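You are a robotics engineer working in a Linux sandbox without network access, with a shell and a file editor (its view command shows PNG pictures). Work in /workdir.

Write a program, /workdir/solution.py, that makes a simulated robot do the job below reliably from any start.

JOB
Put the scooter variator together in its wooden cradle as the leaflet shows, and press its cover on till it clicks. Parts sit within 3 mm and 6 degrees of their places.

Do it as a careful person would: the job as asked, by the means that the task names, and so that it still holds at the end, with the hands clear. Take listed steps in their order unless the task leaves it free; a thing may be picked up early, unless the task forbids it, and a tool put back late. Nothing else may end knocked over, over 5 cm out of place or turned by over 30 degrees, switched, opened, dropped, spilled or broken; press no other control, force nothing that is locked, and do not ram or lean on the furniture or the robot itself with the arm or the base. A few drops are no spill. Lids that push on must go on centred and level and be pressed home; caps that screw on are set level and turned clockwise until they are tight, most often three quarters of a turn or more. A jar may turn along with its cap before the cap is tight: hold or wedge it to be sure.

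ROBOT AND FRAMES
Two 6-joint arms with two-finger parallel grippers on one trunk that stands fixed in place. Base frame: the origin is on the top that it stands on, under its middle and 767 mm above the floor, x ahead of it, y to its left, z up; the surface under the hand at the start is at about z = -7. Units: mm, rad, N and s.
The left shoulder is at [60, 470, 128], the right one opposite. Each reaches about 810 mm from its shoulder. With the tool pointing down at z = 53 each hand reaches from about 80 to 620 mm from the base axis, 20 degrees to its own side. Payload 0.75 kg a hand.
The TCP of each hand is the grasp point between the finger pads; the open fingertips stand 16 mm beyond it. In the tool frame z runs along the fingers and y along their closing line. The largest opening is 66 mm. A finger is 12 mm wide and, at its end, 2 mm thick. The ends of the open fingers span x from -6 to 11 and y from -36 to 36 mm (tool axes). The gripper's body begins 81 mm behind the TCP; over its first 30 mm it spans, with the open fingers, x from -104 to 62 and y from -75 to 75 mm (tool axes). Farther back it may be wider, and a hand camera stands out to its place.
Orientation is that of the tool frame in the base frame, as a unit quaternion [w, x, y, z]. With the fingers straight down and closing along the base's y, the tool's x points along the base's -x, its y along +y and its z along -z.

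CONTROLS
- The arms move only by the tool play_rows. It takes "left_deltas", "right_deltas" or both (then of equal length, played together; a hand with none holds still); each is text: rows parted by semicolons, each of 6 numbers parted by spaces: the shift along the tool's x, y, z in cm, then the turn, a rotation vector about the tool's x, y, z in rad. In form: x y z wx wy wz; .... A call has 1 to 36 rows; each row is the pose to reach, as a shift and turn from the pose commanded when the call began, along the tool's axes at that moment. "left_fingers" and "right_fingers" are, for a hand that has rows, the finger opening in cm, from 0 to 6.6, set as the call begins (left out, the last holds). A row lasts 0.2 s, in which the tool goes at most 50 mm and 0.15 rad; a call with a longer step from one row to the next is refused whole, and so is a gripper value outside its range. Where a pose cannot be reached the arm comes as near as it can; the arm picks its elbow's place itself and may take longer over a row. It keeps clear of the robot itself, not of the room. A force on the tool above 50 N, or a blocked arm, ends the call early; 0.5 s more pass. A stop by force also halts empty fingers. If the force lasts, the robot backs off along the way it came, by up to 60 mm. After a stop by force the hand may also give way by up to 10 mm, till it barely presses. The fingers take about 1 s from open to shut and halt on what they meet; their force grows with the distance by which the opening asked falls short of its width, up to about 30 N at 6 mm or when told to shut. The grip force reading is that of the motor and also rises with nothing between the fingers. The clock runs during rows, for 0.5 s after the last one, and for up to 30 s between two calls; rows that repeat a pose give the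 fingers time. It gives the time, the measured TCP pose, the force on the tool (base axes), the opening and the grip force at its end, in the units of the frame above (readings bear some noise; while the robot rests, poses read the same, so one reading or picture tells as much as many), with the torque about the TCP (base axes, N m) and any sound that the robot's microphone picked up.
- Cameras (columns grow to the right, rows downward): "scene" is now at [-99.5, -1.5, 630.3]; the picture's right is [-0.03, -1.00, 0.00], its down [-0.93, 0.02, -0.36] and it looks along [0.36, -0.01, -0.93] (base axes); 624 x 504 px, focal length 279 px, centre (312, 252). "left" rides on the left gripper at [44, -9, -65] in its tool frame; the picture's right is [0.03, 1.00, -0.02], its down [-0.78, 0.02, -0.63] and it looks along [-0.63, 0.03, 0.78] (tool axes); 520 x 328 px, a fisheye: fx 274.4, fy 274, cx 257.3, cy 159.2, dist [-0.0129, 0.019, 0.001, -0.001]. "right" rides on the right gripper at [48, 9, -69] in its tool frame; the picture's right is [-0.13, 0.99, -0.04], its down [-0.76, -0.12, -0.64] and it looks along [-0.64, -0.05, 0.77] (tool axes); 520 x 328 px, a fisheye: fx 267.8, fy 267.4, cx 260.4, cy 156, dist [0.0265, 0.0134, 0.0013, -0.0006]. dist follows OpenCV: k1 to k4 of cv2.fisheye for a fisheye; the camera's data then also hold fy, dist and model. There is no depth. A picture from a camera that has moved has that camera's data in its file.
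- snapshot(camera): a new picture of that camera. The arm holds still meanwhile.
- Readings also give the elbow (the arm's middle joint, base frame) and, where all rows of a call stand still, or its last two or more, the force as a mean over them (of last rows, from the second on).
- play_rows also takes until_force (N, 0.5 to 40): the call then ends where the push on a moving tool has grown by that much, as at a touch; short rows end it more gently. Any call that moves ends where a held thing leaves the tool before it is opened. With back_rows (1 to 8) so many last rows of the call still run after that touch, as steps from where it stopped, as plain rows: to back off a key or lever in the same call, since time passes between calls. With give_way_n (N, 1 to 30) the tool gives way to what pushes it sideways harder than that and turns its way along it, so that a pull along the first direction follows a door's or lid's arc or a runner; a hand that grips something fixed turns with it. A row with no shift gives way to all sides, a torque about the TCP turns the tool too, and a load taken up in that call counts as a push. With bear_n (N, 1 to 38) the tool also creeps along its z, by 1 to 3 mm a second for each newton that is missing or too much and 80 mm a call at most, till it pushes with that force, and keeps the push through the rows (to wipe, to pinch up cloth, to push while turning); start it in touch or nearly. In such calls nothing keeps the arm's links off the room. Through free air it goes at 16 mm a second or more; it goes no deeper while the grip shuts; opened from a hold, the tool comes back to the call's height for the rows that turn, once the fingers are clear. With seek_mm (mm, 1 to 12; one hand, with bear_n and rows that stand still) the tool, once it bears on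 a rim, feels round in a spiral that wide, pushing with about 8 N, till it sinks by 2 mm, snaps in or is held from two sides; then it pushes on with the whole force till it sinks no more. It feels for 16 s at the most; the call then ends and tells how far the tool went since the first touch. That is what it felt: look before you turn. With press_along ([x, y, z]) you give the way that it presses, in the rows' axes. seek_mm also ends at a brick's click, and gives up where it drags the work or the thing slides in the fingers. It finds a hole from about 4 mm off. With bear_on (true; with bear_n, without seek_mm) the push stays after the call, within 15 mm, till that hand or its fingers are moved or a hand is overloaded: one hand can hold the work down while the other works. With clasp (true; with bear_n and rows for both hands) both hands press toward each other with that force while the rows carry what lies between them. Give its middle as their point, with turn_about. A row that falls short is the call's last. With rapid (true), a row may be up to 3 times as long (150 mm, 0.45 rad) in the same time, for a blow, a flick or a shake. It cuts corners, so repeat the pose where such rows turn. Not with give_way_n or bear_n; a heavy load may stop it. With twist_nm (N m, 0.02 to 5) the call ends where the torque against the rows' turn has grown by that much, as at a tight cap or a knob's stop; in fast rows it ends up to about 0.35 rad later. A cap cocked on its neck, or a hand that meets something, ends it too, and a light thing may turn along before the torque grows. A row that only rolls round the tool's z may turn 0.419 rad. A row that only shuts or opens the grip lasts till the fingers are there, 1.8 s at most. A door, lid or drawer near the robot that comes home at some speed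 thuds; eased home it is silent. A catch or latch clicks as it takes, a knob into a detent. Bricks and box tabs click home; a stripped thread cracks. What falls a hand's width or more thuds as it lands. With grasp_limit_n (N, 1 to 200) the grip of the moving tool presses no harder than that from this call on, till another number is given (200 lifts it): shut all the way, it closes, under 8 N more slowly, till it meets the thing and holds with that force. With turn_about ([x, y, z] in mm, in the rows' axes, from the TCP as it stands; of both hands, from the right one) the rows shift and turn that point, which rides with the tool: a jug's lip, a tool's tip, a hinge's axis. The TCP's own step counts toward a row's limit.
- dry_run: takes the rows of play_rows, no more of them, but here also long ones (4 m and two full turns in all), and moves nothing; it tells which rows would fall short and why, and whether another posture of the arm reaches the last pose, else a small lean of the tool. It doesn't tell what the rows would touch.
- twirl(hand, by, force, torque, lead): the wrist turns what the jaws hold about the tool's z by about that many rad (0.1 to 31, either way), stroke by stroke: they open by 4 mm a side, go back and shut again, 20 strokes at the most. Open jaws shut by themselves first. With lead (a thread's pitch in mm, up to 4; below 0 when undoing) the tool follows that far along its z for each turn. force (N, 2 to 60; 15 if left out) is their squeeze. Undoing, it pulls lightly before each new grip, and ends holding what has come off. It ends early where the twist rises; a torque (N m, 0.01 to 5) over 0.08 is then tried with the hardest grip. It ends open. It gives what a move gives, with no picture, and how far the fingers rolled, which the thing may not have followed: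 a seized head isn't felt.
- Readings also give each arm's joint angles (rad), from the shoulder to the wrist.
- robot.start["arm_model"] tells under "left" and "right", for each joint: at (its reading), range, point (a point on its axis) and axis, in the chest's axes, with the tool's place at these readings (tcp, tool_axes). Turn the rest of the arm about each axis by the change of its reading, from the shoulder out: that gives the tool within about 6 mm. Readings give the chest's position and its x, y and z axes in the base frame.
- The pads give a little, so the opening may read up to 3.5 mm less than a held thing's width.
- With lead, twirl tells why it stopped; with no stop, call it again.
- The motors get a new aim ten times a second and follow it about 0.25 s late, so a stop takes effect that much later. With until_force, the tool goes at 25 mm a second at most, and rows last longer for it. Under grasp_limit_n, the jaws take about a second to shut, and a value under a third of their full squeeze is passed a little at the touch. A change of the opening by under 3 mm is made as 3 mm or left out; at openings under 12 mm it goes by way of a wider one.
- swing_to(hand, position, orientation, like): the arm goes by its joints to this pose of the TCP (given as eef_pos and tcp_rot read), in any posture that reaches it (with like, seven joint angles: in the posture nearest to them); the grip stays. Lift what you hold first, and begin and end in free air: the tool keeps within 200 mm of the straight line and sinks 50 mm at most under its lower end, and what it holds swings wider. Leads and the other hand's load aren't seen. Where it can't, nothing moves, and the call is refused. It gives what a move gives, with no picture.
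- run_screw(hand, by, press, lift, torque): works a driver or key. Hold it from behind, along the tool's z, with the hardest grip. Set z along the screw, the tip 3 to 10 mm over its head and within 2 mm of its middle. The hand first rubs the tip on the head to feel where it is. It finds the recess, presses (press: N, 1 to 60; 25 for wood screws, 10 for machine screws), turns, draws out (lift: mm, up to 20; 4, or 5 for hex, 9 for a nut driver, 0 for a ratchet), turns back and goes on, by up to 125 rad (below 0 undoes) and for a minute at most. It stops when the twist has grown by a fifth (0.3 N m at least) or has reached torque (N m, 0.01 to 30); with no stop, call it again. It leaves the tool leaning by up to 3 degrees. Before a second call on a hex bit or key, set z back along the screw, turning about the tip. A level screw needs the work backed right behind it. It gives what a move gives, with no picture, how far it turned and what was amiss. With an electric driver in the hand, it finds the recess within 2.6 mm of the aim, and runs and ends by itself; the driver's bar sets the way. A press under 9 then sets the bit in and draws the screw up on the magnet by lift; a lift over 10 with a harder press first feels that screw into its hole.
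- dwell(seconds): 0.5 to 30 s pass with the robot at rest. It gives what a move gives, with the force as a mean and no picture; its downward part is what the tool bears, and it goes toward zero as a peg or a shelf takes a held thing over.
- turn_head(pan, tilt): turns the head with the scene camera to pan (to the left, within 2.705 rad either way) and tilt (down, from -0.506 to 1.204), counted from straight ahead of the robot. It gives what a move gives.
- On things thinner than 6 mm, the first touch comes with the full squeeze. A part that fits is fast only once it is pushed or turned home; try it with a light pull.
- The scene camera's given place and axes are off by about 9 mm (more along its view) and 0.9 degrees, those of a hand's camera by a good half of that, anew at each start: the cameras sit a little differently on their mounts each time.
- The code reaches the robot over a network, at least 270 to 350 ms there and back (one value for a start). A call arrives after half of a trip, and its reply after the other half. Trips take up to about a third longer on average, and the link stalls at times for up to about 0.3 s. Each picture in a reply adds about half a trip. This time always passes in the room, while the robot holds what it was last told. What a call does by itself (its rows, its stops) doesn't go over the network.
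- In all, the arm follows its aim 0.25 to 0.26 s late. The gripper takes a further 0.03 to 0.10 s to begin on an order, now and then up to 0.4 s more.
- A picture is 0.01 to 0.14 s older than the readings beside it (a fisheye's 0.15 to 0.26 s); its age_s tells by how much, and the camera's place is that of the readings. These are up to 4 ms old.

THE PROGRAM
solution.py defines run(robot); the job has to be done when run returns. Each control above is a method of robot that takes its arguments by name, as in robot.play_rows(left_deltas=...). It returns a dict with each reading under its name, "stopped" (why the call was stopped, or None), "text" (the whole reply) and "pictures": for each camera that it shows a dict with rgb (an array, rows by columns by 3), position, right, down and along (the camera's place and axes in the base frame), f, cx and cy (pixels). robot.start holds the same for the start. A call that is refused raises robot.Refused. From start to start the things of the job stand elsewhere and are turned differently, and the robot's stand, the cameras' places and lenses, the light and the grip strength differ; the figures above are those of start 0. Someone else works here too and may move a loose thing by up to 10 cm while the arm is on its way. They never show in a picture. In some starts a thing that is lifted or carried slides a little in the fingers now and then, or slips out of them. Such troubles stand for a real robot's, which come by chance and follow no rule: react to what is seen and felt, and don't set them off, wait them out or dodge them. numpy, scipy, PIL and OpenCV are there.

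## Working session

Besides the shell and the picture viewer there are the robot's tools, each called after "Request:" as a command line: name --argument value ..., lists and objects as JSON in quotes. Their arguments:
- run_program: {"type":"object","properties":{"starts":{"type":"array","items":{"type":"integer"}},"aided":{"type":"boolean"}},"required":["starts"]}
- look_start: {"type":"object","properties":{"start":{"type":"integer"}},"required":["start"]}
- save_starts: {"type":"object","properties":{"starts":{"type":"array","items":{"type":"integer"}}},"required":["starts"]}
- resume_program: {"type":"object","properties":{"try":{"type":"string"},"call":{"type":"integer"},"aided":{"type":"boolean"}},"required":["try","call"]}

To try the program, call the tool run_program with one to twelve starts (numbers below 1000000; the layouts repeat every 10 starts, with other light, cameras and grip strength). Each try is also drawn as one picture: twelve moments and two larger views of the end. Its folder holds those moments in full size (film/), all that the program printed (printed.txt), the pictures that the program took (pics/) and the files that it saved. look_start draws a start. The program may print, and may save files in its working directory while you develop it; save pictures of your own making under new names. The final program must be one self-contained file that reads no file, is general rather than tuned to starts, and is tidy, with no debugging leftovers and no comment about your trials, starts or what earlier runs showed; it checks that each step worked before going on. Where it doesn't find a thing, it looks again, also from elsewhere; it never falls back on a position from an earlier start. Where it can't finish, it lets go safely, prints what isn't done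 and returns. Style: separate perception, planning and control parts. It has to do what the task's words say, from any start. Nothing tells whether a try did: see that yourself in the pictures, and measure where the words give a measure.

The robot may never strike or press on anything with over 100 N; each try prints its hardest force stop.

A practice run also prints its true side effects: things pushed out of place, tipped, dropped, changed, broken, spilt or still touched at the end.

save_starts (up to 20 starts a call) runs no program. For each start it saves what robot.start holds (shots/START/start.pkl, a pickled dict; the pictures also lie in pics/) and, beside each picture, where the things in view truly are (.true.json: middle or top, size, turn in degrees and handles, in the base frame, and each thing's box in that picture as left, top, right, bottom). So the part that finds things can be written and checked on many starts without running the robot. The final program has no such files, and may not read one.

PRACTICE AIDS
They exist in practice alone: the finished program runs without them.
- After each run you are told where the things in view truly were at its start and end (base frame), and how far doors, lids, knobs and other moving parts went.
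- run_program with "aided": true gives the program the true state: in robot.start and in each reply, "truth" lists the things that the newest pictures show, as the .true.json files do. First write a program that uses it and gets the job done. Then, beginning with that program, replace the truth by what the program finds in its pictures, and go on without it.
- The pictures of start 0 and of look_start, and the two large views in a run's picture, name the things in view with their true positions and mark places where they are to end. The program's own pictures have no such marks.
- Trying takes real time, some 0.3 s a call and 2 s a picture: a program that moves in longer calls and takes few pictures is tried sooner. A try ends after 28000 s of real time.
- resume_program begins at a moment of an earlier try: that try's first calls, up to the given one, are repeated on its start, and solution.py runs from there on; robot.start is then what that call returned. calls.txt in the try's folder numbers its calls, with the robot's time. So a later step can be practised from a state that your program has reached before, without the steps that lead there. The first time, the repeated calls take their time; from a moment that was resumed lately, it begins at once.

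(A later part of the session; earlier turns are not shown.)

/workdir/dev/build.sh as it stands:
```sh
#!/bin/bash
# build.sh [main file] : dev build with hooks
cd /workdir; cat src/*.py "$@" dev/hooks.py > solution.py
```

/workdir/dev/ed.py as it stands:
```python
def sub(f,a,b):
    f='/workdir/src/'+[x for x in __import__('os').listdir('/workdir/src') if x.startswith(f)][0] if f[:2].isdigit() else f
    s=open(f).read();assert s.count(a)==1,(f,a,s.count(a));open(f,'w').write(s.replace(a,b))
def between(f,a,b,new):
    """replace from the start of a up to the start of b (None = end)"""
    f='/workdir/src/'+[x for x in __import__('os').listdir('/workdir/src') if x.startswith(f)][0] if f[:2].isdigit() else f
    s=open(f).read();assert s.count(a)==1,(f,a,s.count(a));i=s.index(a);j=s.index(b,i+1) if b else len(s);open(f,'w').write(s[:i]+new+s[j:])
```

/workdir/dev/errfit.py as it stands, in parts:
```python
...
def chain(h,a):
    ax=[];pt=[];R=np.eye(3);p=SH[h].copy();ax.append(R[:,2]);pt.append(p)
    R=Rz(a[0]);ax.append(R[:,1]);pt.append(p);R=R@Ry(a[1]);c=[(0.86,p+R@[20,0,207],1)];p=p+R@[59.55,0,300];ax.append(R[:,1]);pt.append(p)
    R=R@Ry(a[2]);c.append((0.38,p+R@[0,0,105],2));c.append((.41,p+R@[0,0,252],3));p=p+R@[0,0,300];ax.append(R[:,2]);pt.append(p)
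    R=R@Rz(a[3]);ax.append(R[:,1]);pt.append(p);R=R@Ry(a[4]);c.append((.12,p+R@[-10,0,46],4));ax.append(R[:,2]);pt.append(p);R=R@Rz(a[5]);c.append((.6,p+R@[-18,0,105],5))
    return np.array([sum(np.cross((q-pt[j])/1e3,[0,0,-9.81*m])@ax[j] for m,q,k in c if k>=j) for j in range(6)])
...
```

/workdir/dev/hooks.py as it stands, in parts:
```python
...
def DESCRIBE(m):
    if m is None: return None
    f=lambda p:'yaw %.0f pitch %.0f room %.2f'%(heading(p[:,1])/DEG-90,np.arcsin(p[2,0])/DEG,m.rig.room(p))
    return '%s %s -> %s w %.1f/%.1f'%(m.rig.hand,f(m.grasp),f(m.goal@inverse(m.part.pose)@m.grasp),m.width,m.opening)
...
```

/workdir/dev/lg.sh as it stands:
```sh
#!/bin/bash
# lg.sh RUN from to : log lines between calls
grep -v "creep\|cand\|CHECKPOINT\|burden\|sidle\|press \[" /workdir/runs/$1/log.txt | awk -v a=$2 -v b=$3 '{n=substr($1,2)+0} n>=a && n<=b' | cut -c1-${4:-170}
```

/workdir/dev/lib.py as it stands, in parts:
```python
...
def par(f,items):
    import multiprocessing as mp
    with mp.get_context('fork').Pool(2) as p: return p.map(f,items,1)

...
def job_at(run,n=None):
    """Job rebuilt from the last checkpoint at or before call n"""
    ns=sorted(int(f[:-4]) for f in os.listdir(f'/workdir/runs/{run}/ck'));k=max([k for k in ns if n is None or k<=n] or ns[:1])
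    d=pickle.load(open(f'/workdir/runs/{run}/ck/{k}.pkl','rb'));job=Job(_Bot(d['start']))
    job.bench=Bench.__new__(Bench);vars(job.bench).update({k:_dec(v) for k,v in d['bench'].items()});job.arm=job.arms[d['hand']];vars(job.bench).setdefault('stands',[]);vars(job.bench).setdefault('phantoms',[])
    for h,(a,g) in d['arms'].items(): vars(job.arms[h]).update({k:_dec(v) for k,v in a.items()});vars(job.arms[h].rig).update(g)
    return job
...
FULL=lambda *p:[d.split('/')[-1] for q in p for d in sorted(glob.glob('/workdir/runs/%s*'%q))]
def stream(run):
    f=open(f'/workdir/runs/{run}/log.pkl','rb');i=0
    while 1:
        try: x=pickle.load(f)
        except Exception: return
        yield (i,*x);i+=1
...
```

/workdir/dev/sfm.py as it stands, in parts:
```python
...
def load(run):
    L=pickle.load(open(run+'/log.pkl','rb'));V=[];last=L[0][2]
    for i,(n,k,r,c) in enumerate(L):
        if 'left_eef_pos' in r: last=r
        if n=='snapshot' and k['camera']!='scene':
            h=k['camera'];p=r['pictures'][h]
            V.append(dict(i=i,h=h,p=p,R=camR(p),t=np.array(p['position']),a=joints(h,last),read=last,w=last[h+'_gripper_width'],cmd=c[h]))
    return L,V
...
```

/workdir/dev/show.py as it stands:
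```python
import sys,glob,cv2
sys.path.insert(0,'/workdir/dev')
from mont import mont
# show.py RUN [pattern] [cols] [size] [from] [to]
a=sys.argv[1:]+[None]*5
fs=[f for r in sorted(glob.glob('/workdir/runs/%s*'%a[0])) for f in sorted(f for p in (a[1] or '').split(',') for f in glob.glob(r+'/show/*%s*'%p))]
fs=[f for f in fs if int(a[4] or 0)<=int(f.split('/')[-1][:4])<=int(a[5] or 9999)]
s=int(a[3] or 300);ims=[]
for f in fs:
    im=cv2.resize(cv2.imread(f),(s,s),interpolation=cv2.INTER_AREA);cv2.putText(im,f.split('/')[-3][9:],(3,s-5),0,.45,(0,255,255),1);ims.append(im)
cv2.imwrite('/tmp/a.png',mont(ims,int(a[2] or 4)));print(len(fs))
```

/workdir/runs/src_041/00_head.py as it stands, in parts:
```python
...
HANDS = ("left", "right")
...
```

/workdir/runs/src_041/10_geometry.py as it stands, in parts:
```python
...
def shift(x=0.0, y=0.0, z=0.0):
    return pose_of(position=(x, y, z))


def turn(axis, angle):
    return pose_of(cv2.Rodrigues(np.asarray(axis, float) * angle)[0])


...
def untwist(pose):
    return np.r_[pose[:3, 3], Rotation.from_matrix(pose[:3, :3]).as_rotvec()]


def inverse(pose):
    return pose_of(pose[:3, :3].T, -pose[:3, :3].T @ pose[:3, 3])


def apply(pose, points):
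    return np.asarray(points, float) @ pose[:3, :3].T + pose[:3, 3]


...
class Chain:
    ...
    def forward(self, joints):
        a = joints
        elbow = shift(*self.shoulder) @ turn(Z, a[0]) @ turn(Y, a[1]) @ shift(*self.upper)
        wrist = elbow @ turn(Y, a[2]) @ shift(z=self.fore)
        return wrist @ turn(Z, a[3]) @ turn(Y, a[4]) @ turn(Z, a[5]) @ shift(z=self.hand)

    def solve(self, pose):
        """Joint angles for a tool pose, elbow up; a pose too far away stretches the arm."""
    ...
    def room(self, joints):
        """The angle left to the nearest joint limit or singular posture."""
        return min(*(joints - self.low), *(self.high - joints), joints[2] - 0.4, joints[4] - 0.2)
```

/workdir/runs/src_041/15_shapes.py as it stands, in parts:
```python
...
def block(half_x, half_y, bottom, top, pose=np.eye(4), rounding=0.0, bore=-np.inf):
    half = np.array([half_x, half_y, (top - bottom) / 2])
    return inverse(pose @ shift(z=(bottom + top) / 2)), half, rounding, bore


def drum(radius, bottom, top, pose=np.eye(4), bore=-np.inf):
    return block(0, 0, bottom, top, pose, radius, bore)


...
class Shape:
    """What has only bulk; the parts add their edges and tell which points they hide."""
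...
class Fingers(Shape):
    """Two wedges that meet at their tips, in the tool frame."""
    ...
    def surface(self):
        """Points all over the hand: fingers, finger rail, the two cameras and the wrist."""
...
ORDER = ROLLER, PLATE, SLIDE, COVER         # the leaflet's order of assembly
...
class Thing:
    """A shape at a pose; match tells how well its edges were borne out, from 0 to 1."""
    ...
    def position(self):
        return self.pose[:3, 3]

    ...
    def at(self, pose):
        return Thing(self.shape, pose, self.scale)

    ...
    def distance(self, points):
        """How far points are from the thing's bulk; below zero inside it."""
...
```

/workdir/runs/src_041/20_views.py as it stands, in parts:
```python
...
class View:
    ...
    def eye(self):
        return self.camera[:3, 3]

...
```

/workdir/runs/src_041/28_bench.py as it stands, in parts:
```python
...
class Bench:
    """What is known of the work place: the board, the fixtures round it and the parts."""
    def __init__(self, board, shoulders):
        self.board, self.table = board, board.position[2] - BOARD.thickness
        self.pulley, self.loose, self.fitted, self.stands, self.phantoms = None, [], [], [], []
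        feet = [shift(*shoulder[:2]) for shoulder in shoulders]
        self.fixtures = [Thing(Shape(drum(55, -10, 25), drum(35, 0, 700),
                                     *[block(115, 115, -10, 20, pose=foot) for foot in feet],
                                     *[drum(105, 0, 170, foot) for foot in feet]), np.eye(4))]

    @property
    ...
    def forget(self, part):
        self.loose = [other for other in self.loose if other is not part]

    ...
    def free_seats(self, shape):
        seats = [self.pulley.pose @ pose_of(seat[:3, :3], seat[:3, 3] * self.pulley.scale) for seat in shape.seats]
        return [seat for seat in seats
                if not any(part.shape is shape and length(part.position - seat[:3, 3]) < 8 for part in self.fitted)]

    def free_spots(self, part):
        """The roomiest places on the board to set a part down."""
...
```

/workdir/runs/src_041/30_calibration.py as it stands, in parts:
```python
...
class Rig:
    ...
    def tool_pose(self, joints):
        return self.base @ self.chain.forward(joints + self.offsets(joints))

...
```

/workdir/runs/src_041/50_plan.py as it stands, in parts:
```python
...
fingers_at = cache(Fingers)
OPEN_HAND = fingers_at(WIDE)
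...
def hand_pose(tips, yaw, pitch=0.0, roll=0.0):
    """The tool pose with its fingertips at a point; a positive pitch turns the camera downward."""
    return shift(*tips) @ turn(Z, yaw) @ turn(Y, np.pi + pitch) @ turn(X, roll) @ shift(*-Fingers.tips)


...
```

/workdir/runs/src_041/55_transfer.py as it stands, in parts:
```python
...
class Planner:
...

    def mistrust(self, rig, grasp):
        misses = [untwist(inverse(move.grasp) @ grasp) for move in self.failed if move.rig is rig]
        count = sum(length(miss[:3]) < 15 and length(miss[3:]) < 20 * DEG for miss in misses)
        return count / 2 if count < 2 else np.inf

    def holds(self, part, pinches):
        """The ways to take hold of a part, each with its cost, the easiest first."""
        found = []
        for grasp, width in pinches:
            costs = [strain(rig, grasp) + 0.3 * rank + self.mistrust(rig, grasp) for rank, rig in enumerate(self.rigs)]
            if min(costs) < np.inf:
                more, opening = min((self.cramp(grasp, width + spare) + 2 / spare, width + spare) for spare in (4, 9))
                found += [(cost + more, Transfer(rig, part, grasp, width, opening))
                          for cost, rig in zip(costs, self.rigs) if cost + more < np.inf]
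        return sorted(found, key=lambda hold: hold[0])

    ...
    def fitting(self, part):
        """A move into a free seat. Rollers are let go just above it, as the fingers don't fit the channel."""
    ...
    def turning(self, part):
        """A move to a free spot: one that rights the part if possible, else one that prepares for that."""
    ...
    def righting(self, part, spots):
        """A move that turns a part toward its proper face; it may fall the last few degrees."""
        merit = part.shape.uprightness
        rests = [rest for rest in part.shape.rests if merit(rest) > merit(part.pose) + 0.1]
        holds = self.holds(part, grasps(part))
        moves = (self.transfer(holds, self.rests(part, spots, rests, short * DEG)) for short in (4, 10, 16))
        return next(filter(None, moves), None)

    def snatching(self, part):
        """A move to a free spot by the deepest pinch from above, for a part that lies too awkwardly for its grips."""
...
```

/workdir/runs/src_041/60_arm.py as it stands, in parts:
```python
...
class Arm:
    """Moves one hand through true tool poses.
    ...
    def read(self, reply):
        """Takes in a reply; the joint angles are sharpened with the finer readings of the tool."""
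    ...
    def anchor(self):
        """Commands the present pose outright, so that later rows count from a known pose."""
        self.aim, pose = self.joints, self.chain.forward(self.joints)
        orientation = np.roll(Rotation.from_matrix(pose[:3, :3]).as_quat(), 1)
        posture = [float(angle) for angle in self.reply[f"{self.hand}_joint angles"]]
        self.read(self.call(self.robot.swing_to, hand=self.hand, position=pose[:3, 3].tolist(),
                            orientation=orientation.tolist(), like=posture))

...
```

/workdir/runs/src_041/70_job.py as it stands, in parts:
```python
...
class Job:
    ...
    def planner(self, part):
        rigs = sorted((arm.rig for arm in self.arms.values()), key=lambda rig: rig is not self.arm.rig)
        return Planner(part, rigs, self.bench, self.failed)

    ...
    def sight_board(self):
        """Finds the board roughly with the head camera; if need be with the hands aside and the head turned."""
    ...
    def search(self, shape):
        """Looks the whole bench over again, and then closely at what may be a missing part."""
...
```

```bash
cd /workdir; grep "cand slide" runs/041_start120/log.txt | cut -c1-80; dev/lg.sh 041_start120 320 432 190 | grep "examined\|turn\|insert\|SETB"; dev/lg.sh 041_start120 640 720 190 | grep "examined\|turn\|insert\|SETB"; cat > /tmp/t.py <<'E'
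from lib import *
for run in ('041_start111','023_start73'):
  job=job_at(run);b=job.bench;b.fixtures=Bench(b.board,[a.chain.shoulder for a in job.arms.values()]).fixtures;arms={h:Arm(job.robot,h) for h in HANDS};n=0
  for i,name,k,r in stream(run):
    if isinstance(r,str) or name=='snapshot': continue
    for a in arms.values(): a.read(r)
    if "robot's body" in r['text'] or run.endswith('111') and 455<i<459:
        h='left' if 'left_deltas' in k else 'right';j=arms[h].joints;P=job.arms[h].rig.tool_pose(j);pts=apply(P,Fingers(arms[h].opening).surface);d=b.fixtures[0].distance(pts)
        T=arms[h].chain.forward(j);print(run,i,h,j,'tcp',T[:3,3],'wrist',T[:3,3]-200*T[:3,2],'elbow',r[h+'_elbow'],'d %.0f'%d.min(),OPEN_HAND.surface[d.argmin()],r[h+'_wrist_force'],"body" in r['text'])
        n+=1
        if n>9: break
E
dev/py /tmp/t.py
```

```text
[60 107]    cand slide piece [324.88 176.72  17.27] 4 0.72
[60 107]    cand slide piece [172.37  86.31   7.36] 4 0.57
[60 107]    cand slide piece [174.56  63.78   7.36] 4 0.54
[588 1037]    cand slide piece [365.29 226.16  17.61] 4 0.63
[338 572]   examined [ 23.96 151.58   8.63] [-0.01 -0.    1.  ] 0.75
[338 572] insert slide piece [ 23.96 151.58   8.63] left yaw -13 pitch 0 room 0.77 -> yaw -181 pitch -1 room 0.68 w 14.7/23.7
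[405 676]   examined [-128.96   57.71   -2.91] [-0. -1. -0.] 0.55
[405 676] turn slide piece [-128.96   57.71   -2.91] left yaw -83 pitch 40 room 0.35 -> yaw -90 pitch -50 room 0.32 w 14.5/23.5 [-80.1   70.09   6.2 ] [-1.  0.  0.]
[431 724]   examined [-83.4   68.27   7.79] [-1.   -0.   -0.01] 0.39
[431 724] turn slide piece [-83.4   68.27   7.79] left yaw -183 pitch 48 room 0.81 -> yaw 0 pitch -39 room 0.75 w 14.7/23.7 [-80.1   70.09   7.24] [-0.07 -0.    1.  ]
[655 1175]   examined [-84.58  69.19   8.14] [-0.   -0.01  1.  ] 0.79
[655 1175] insert slide piece [-84.58  69.19   8.14] left yaw -181 pitch -8 room 0.85 -> yaw -61 pitch -8 room 0.58 w 14.7/23.7
[691 1231] insert cover [  34.7  -203.24    1.49] right yaw 75 pitch -8 room 0.67 -> yaw 59 pitch -8 room 0.57 w 35.9/44.9
041_start111 456 right [ 1.64  0.33  2.08 -1.23  0.57 -1.29] tcp [131.42 -26.04  18.63] wrist [  36.51 -117.79  168.88] elbow [49.8, -317.0, 393.1] d 10 [-25. -75. -95.] [-0.2, 1.9, 2.5] False
041_start111 457 right [ 1.64  0.33  2.08 -1.23  0.56 -1.28] tcp [131.16 -26.    17.22] wrist [  36.33 -117.71  167.54] elbow [50.1, -315.7, 391.9] d 10 [-25. -75. -95.] [0.0, 0.2, 3.8] False
041_start111 458 right [ 1.64  0.33  2.08 -1.24  0.56 -1.28] tcp [131.07 -25.15  17.47] wrist [  36.66 -117.72  167.53] elbow [50.1, -315.7, 391.9] d 10 [-25. -75. -95.] [-0.7, 0.6, 3.9] False
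041_start111 459 right [ 1.64  0.33  2.08 -1.24  0.56 -1.28] tcp [131.07 -25.15  17.47] wrist [  36.66 -117.72  167.53] elbow [50.1, -315.7, 391.9] d 10 [-25. -75. -95.] [-0.7, 1.6, 2.2] True
041_start111 461 right [ 1.64  0.33  2.08 -1.23  0.56 -1.3 ] tcp [130.92 -25.72  17.52] wrist [  36.76 -117.63  168.14] elbow [50.1, -315.7, 391.9] d 10 [-25. -75. -95.] [0.0, -0.5, -2.0] True
041_start111 463 right [ 1.64  0.33  2.08 -1.21  0.56 -1.32] tcp [130.38 -26.76  17.49] wrist [  36.94 -117.66  169.17] elbow [50.0, -317.1, 393.2] d 10 [-25. -75. -95.] [0.1, 1.6, -3.3] True
041_start111 472 right [ 1.64  0.33  2.08 -1.22  0.58 -1.3 ] tcp [131.28 -25.53  21.26] wrist [  35.23 -117.04  170.92] elbow [49.1, -317.8, 393.2] d 10 [-25. -75. -95.] [0.9, 0.6, 2.0] True
041_start111 479 right [ 1.64  0.3   2.08 -1.19  0.58 -1.33] tcp [131.41 -24.16  31.38] wrist [  35.82 -117.36  180.3 ] elbow [50.0, -324.0, 396.9] d 9 [-25. -75. -95.] [-0.2, 1.3, 3.8] True
041_start111 485 right [ 1.64  0.3   2.07 -1.17  0.59 -1.35] tcp [131.58 -25.03  31.78] wrist [  35.64 -116.82  181.35] elbow [50.1, -325.0, 396.8] d 9 [-25. -75. -95.] [0.0, 0.9, 3.4] True
023_start73 789 left [-0.5  -0.15  2.67 -0.77  1.06 -0.74] tcp [127.41 293.78  37.72] wrist [224.7  379.27 190.12] elbow [71.1, 464.0, 434.0] d -2 [-25.  75. -95.] [2.1, -0.3, 4.1] True
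023_start73 814 left [-0.51 -0.16  2.67 -0.78  1.05 -0.75] tcp [127.18 292.94  37.75] wrist [223.37 378.6  190.75] elbow [70.0, 464.0, 434.1] d -2 [-25.  75. -95.] [0.8, -0.8, 3.3] True
023_start73 839 left [-0.51 -0.16  2.68 -0.78  1.05 -0.73] tcp [127.1  293.11  37.82] wrist [223.27 378.95 190.74] elbow [70.0, 464.0, 433.9] d -2 [-25.  75. -95.] [2.3, 0.8, 3.7] True
023_start73 864 left [-0.51 -0.16  2.67 -0.77  1.05 -0.74] tcp [127.48 293.29  38.66] wrist [223.48 378.72 191.91] elbow [69.1, 465.0, 433.9] d -2 [-25.  75. -95.] [1.4, -1.0, 4.2] True
023_start73 889 left [-0.51 -0.16  2.68 -0.78  1.05 -0.75] tcp [126.09 293.43  37.35] wrist [222.11 379.68 190.13] elbow [69.0, 464.8, 433.8] d -4 [-25.  75. -95.] [1.4, -0.4, 4.6] True
023_start73 914 left [-0.51 -0.16  2.67 -0.78  1.05 -0.74] tcp [127.33 292.55  38.55] wrist [223.26 378.6  191.49] elbow [69.1, 465.0, 434.0] d -2 [-25.  75. -95.] [3.1, -0.4, 2.5] True
```

```bash
cd /workdir && ls runs/041_start120/show | awk -F_ '$1>=400 && $1<=465' | tr '\n' ' '; dev/py dev/show.py 041_start120 "" 4 330 400 462; dev/lg.sh 041_start120 405 432 150
```

```text
0405_examined.jpg 0407_hover.jpg 0423_laid.jpg 0431_examined.jpg 0433_hover.jpg 0452_laid.jpg 0460_examined.jpg 0462_hover.jpg 8
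[405 676]   examined [-128.96   57.71   -2.91] [-0. -1. -0.] 0.55
[405 676] turn slide piece [-128.96   57.71   -2.91] left yaw -83 pitch 40 room 0.35 -> yaw -90 pitch -50 room 0.32 w 14.5/23.5 [-80.1   70.09   6.2 ]
[407 682]   hover [-0.15 -0.03  0.06 -0.   -0.34 -0.  ] 0.80
[412 688]     off -0.18
[413 689]   grip -1.1 [-0.6  -0.09  0.94  0.13  0.17  0.01]
[431 724]   examined [-83.4   68.27   7.79] [-1.   -0.   -0.01] 0.39
[431 724] turn slide piece [-83.4   68.27   7.79] left yaw -183 pitch 48 room 0.81 -> yaw 0 pitch -39 room 0.75 w 14.7/23.7 [-80.1   70.09   7.24] [-0
```

View /tmp/a.png

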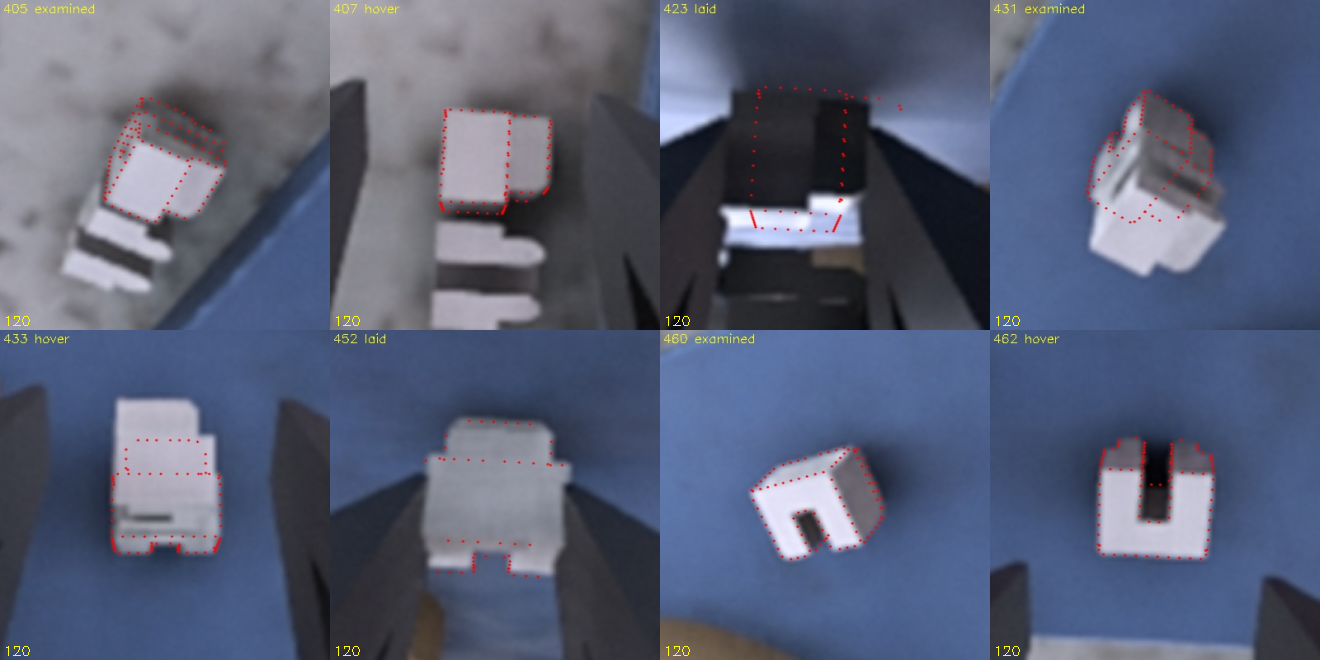

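```bash
cd /workdir; cat > dev/x10.py <<'E'

def _asm(self):
    import pickle
    for a in self.arms.values(): a.anchor()
    b=Bench(self.sight_board(),[a.chain.shoulder for a in self.arms.values()]);F=b.fixtures[0];rng=np.random.default_rng(1);out=[]
    while len(out)<240:
        a=self.arms[HANDS[len(out)%2]];c=a.chain;mast=len(out)%4<2
        centre=np.zeros(3) if mast else c.shoulder*(1,1,0)
        d=turn(Z,rng.uniform(-1.5,1.5) if mast else -np.sign(c.shoulder[1])*rng.uniform(0.3,1.6))[:3,0]
        P=hand_pose(centre+d*330+Z*rng.uniform(0,60),rng.uniform(-3.14,3.14),rng.uniform(-.9,.9),rng.choice([0,0,.4,-.4]))
        poses=[shift(*-d*s)@P for s in np.arange(0,330,3.)];gaps=np.array([F.distance(apply(p,OPEN_HAND.surface)).min() for p in poses])
        k=np.argmax(gaps<0)
        if k<10: continue
        poses=poses[max(0,k-28):k+6]
        if min(c.room(c.solve(p)) for p in poses)<0.1: continue
        T=inverse(c.forward(a.aim));rows='; '.join(' '.join('%.5f'%v for v in untwist(T@p)/(10,10,10,1,1,1)) for p in poses)
        try: t=self.robot.dry_run(**{a.hand+'_deltas':rows})['text']
        except self.robot.Refused as e: t='REFUSED '+str(e)
        out.append((a.hand,mast,poses,t))
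    pickle.dump(out,open('dry.pkl','wb'))
Job.assemble=_asm
E
dev/build.sh dev/x10.py
```

```text
(no output)
```

Request:
run_program --starts '[1]' --aided true

```text
start 1: the program ran to its end; ended at 119 s after 242 calls; force stops 0; side effects: none; picture: runs/042_start1/film.png
truly, at the start (base frame, mm): yellow roller middle [209.0, 223.0, 19.0], turned -156.0 degrees; yellow roller middle [194.0, 185.0, 19.0], turned -173.0 degrees; yellow roller middle [220.0, 129.0, 19.0], turned -7.0 degrees; yellow roller middle [245.0, 239.0, 19.0], turned 10.0 degrees; yellow roller middle [155.0, 271.0, 19.0], turned 171.0 degrees; yellow roller middle [277.0, 136.0, 19.0], turned 173.0 degrees; ramp plate middle [238.0, -76.0, 25.0], turned -49.0 degrees; slide piece middle [152.0, -30.0, 5.0], turned 52.0 degrees; slide piece middle [158.0, 144.0, 17.0], turned -56.0 degrees; slide piece middle [272.0, 186.0, 17.0], turned 29.0 degrees; variator cover middle [332.0, -135.0, 24.0], turned 160.0 degrees; rag middle [294.0, -403.0, 17.0], its own corners [[288.0, -393.0, 9.0], [322.0, -415.0, 0.0], [451.0, -370.0, 0.0], [222.0, -331.0, 5.0]], 45% lying open; variator leaflet middle [490.0, 48.0, 136.0], turned -83.0 degrees; variator pulley middle [270.0, 32.0, 31.0], turned -83.0 degrees; blue parts board middle [270.0, 32.0, 11.0], turned -83.0 degrees; drive plate middle [693.0, -292.0, 18.0], turned -84.0 degrees
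truly, at the end (base frame, mm): yellow roller middle [209.0, 223.0, 19.0], turned -156.0 degrees; yellow roller middle [194.0, 185.0, 19.0], turned -173.0 degrees; yellow roller middle [220.0, 129.0, 19.0], turned -7.0 degrees; yellow roller middle [245.0, 239.0, 19.0], turned 10.0 degrees; yellow roller middle [155.0, 271.0, 19.0], turned 171.0 degrees; yellow roller middle [277.0, 136.0, 19.0], turned 173.0 degrees; ramp plate middle [238.0, -76.0, 25.0], turned -49.0 degrees; slide piece middle [152.0, -30.0, 5.0], turned 52.0 degrees; slide piece middle [158.0, 144.0, 17.0], turned -56.0 degrees; slide piece middle [272.0, 186.0, 17.0], turned 29.0 degrees; variator cover middle [332.0, -135.0, 24.0], turned 160.0 degrees; rag middle [294.0, -403.0, 17.0], its own corners [[288.0, -393.0, 9.0], [322.0, -415.0, 0.0], [451.0, -370.0, 0.0], [222.0, -331.0, 5.0]], 45% lying open; variator leaflet middle [490.0, 48.0, 136.0], turned -83.0 degrees; variator pulley middle [270.0, 32.0, 31.0], turned -83.0 degrees; blue parts board middle [270.0, 32.0, 11.0], turned -83.0 degrees; drive plate middle [693.0, -292.0, 18.0], turned -84.0 degrees
The variator is together, and its cover has clicked.
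```

```bash
cd /workdir && cat > /tmp/t.py <<'E'
from lib import *
import re
D=pickle.load(open('/workdir/runs/042_start1/dry.pkl','rb'));job=job_at('041_start111');F=job.bench.fixtures[0]
print(D[0][3][:600]);print(D[2][3][:300])
R={True:[],False:[]}
for h,mast,poses,t in D:
    m=re.search(r"row (\d+): the arm would meet",t)
    if not m: R[mast].append(None);continue
    p=poses[int(m[1])-1];pts=apply(p,OPEN_HAND.surface);d=F.distance(pts)-0.04*(16-OPEN_HAND.surface[:,2]);R[mast].append((round(d.min()),int(m[1]),OPEN_HAND.surface[d.argmin()].round(),pts[d.argmin()].round(),h))
for k in R:
    L=sorted([x for x in R[k] if x],key=lambda x:-x[0]);print(k,len(R[k]),len(L),[x[0] for x in L])
    for x in L[:8]: print('  ',x)
E
dev/py /tmp/t.py
```

```text
every row is in reach
every row is in reach
True 120 41 [14, 13, 13, 12, 9, 9, 8, 5, 5, 4, 4, 3, 2, 2, 2, 0, -2, -2, -3, -4, -4, -5, -6, -6, -6, -7, -9, -10, -11, -11, -12, -12, -13, -14, -16, -17, -18, -18, -19, -20, -22]
   (14, 22, array([  8., -35.,  16.]), array([57., -3., 39.]), 'left')
   (13, 21, array([  8., -33.,  16.]), array([28., 51., 38.]), 'left')
   (13, 22, array([ 32., -64., -54.]), array([ 50., -10., 127.]), 'right')
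   (12, 23, array([ 8., 33., 16.]), array([23., 41., 50.]), 'left')
   (9, 25, array([ 16., -48., -12.]), array([37., 26., 74.]), 'left')
   (9, 24, array([-107.,    0.,  -92.]), array([ 46.,  16., 197.]), 'left')
   (8, 25, array([ 8., 33., 16.]), array([43.,  3., 55.]), 'right')
   (5, 20, array([ 8., 33., 16.]), array([ 29., -49.,  29.]), 'right')
False 120 54 [5, 4, 3, 2, 2, 1, 1, 1, 0, -2, -3, -3, -3, -4, -5, -5, -5, -6, -7, -7, -7, -8, -8, -8, -9, -10, -10, -10, -10, -11, -13, -13, -13, -13, -14, -14, -14, -14, -14, -15, -15, -16, -16, -16, -16, -17, -17, -17, -19, -20, -21, -21, -21, -22]
   (5, 26, array([-20.,  56., -30.]), array([ 164., -430.,  109.]), 'right')
   (4, 27, array([  8., -33.,  16.]), array([ 98., 368.,  45.]), 'left')
   (3, 26, array([-2., 34., 16.]), array([ 127., -358.,   23.]), 'right')
   (2, 27, array([-25., -75., -66.]), array([ 152., -409.,  121.]), 'right')
   (2, 27, array([-25.,  62., -42.]), array([ 162., -431.,   92.]), 'right')
   (1, 28, array([ 8., 35., 16.]), array([113., 378.,  42.]), 'left')
   (1, 27, array([ 26., -62., -42.]), array([ 166., -452.,  106.]), 'right')
   (1, 27, array([  0.,  75., -66.]), array([ 131., -387.,  114.]), 'right')
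```

```bash
cd /workdir && cat > /tmp/e.py <<'E'
from ed import *
sub('28','''        feet = [shift(*shoulder[:2]) for shoulder in shoulders]
        self.fixtures = [Thing(Shape(drum(55, -10, 25), drum(35, 0, 700),
                                     *[block(115, 115, -10, 20, pose=foot) for foot in feet],
                                     *[drum(105, 0, 170, foot) for foot in feet]), np.eye(4))]
''','''        mast, feet = drum(55, -10, 700), [shift(*shoulder[:2]) for shoulder in shoulders]
        self.fixtures = [Thing(Shape(mast, *[block(115, 115, -10, 20, pose=foot) for foot in feet],
                                     *[drum(113, 0, 170, foot) for foot in feet]), np.eye(4))]
''')
sub('55','''    def mistrust(self''','''    def catches_more(self, pose, width):
        """Whether the shut fingers would take a neighbouring part along."""
        fingers = apply(pose, fingers_at(width - 4).surface)
        return any(other.distance(fingers).min() < 1 for other in self.bench.loose if other is not self.part)

    def mistrust(self''')
sub('55','''            if min(costs) < np.inf:
''','''            if min(costs) < np.inf and not self.catches_more(grasp, width):
''')
E
PYTHONPATH=dev python3 /tmp/e.py; cat > /tmp/t.py <<'E'
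from lib import *
def f(run):
    job=job_at(run,0);b=job.bench;b.fixtures=Bench(b.board,[a.chain.shoulder for a in job.arms.values()]).fixtures;out=[]
    for shape in ORDER:
        for part in [p for p in b.loose if p.shape is shape]:
            pl=job.planner(part);t=time.time();kind='fit';m=pl.fitting(part)
            if not m: kind='right';m=pl.righting(part,b.free_spots(part))
            if not m: kind='turn';m=pl.turning(part)
            if not m: kind='snatch';m=pl.snatching(part)
            if kind!='fit': out.append('  %s %s %s %s %.0fs'%(shape.name[:5],part.position.round()[:2],kind,DESCRIBE(m),time.time()-t))
            b.forget(part);b.fitted.append(part.at(b.free_seats(shape)[0] if kind!='fit' else m.goal))
    return run,out
for run,out in par(f,FULL('041','037')):
    print(run,len(out));[print(x) for x in out if ' right left' not in x and ' right right' not in x or run[-1] in '01']
E
dev/py /tmp/t.py
```

```text
041_start111 1
  slide [154. -24.] turn left yaw -139 pitch 0 room 0.57 -> yaw -210 pitch 0 room 0.73 w 14.6/18.6 1s
041_start112 0
041_start113 2
041_start114 1
041_start115 0
041_start116 0
041_start117 0
041_start118 0
041_start119 0
041_start120 2
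  slide [172.  84.] turn right yaw -263 pitch -8 room 0.45 -> yaw -60 pitch -8 room 0.64 w 14.5/23.5 1s
  slide [174.  68.] turn left yaw 7 pitch -0 room 0.77 -> yaw -30 pitch 0 room 0.77 w 14.7/23.7 1s
037_start100 2
  slide [173.  83.] turn right yaw 90 pitch -8 room 0.46 -> yaw -60 pitch -7 room 0.65 w 14.5/23.5 1s
  slide [173.  65.] turn left yaw 1 pitch 0 room 0.77 -> yaw -30 pitch -0 room 0.77 w 14.7/23.7 1s
037_start91 1
  slide [147. -17.] turn left yaw 39 pitch 0 room 0.60 -> yaw -150 pitch -2 room 0.81 w 12.3/21.3 1s
037_start92 0
037_start93 2
  slide [137. 292.] turn left yaw -93 pitch 40 room 0.80 -> yaw -60 pitch -51 room 0.23 w 15.2/24.2 1s
037_start94 1
037_start95 0
037_start96 0
037_start97 0
037_start98 0
037_start99 0
```

```bash
cd /workdir && PYTHONPATH=dev python3 -c "
from ed import *
sub('70','range(10 + 5 * shape.count)','range(12 + 7 * shape.count)')" && dev/final.sh && dev/build.sh && python3 -c "import solution"
```

```text
unused local outlines eye
2144 lines
```

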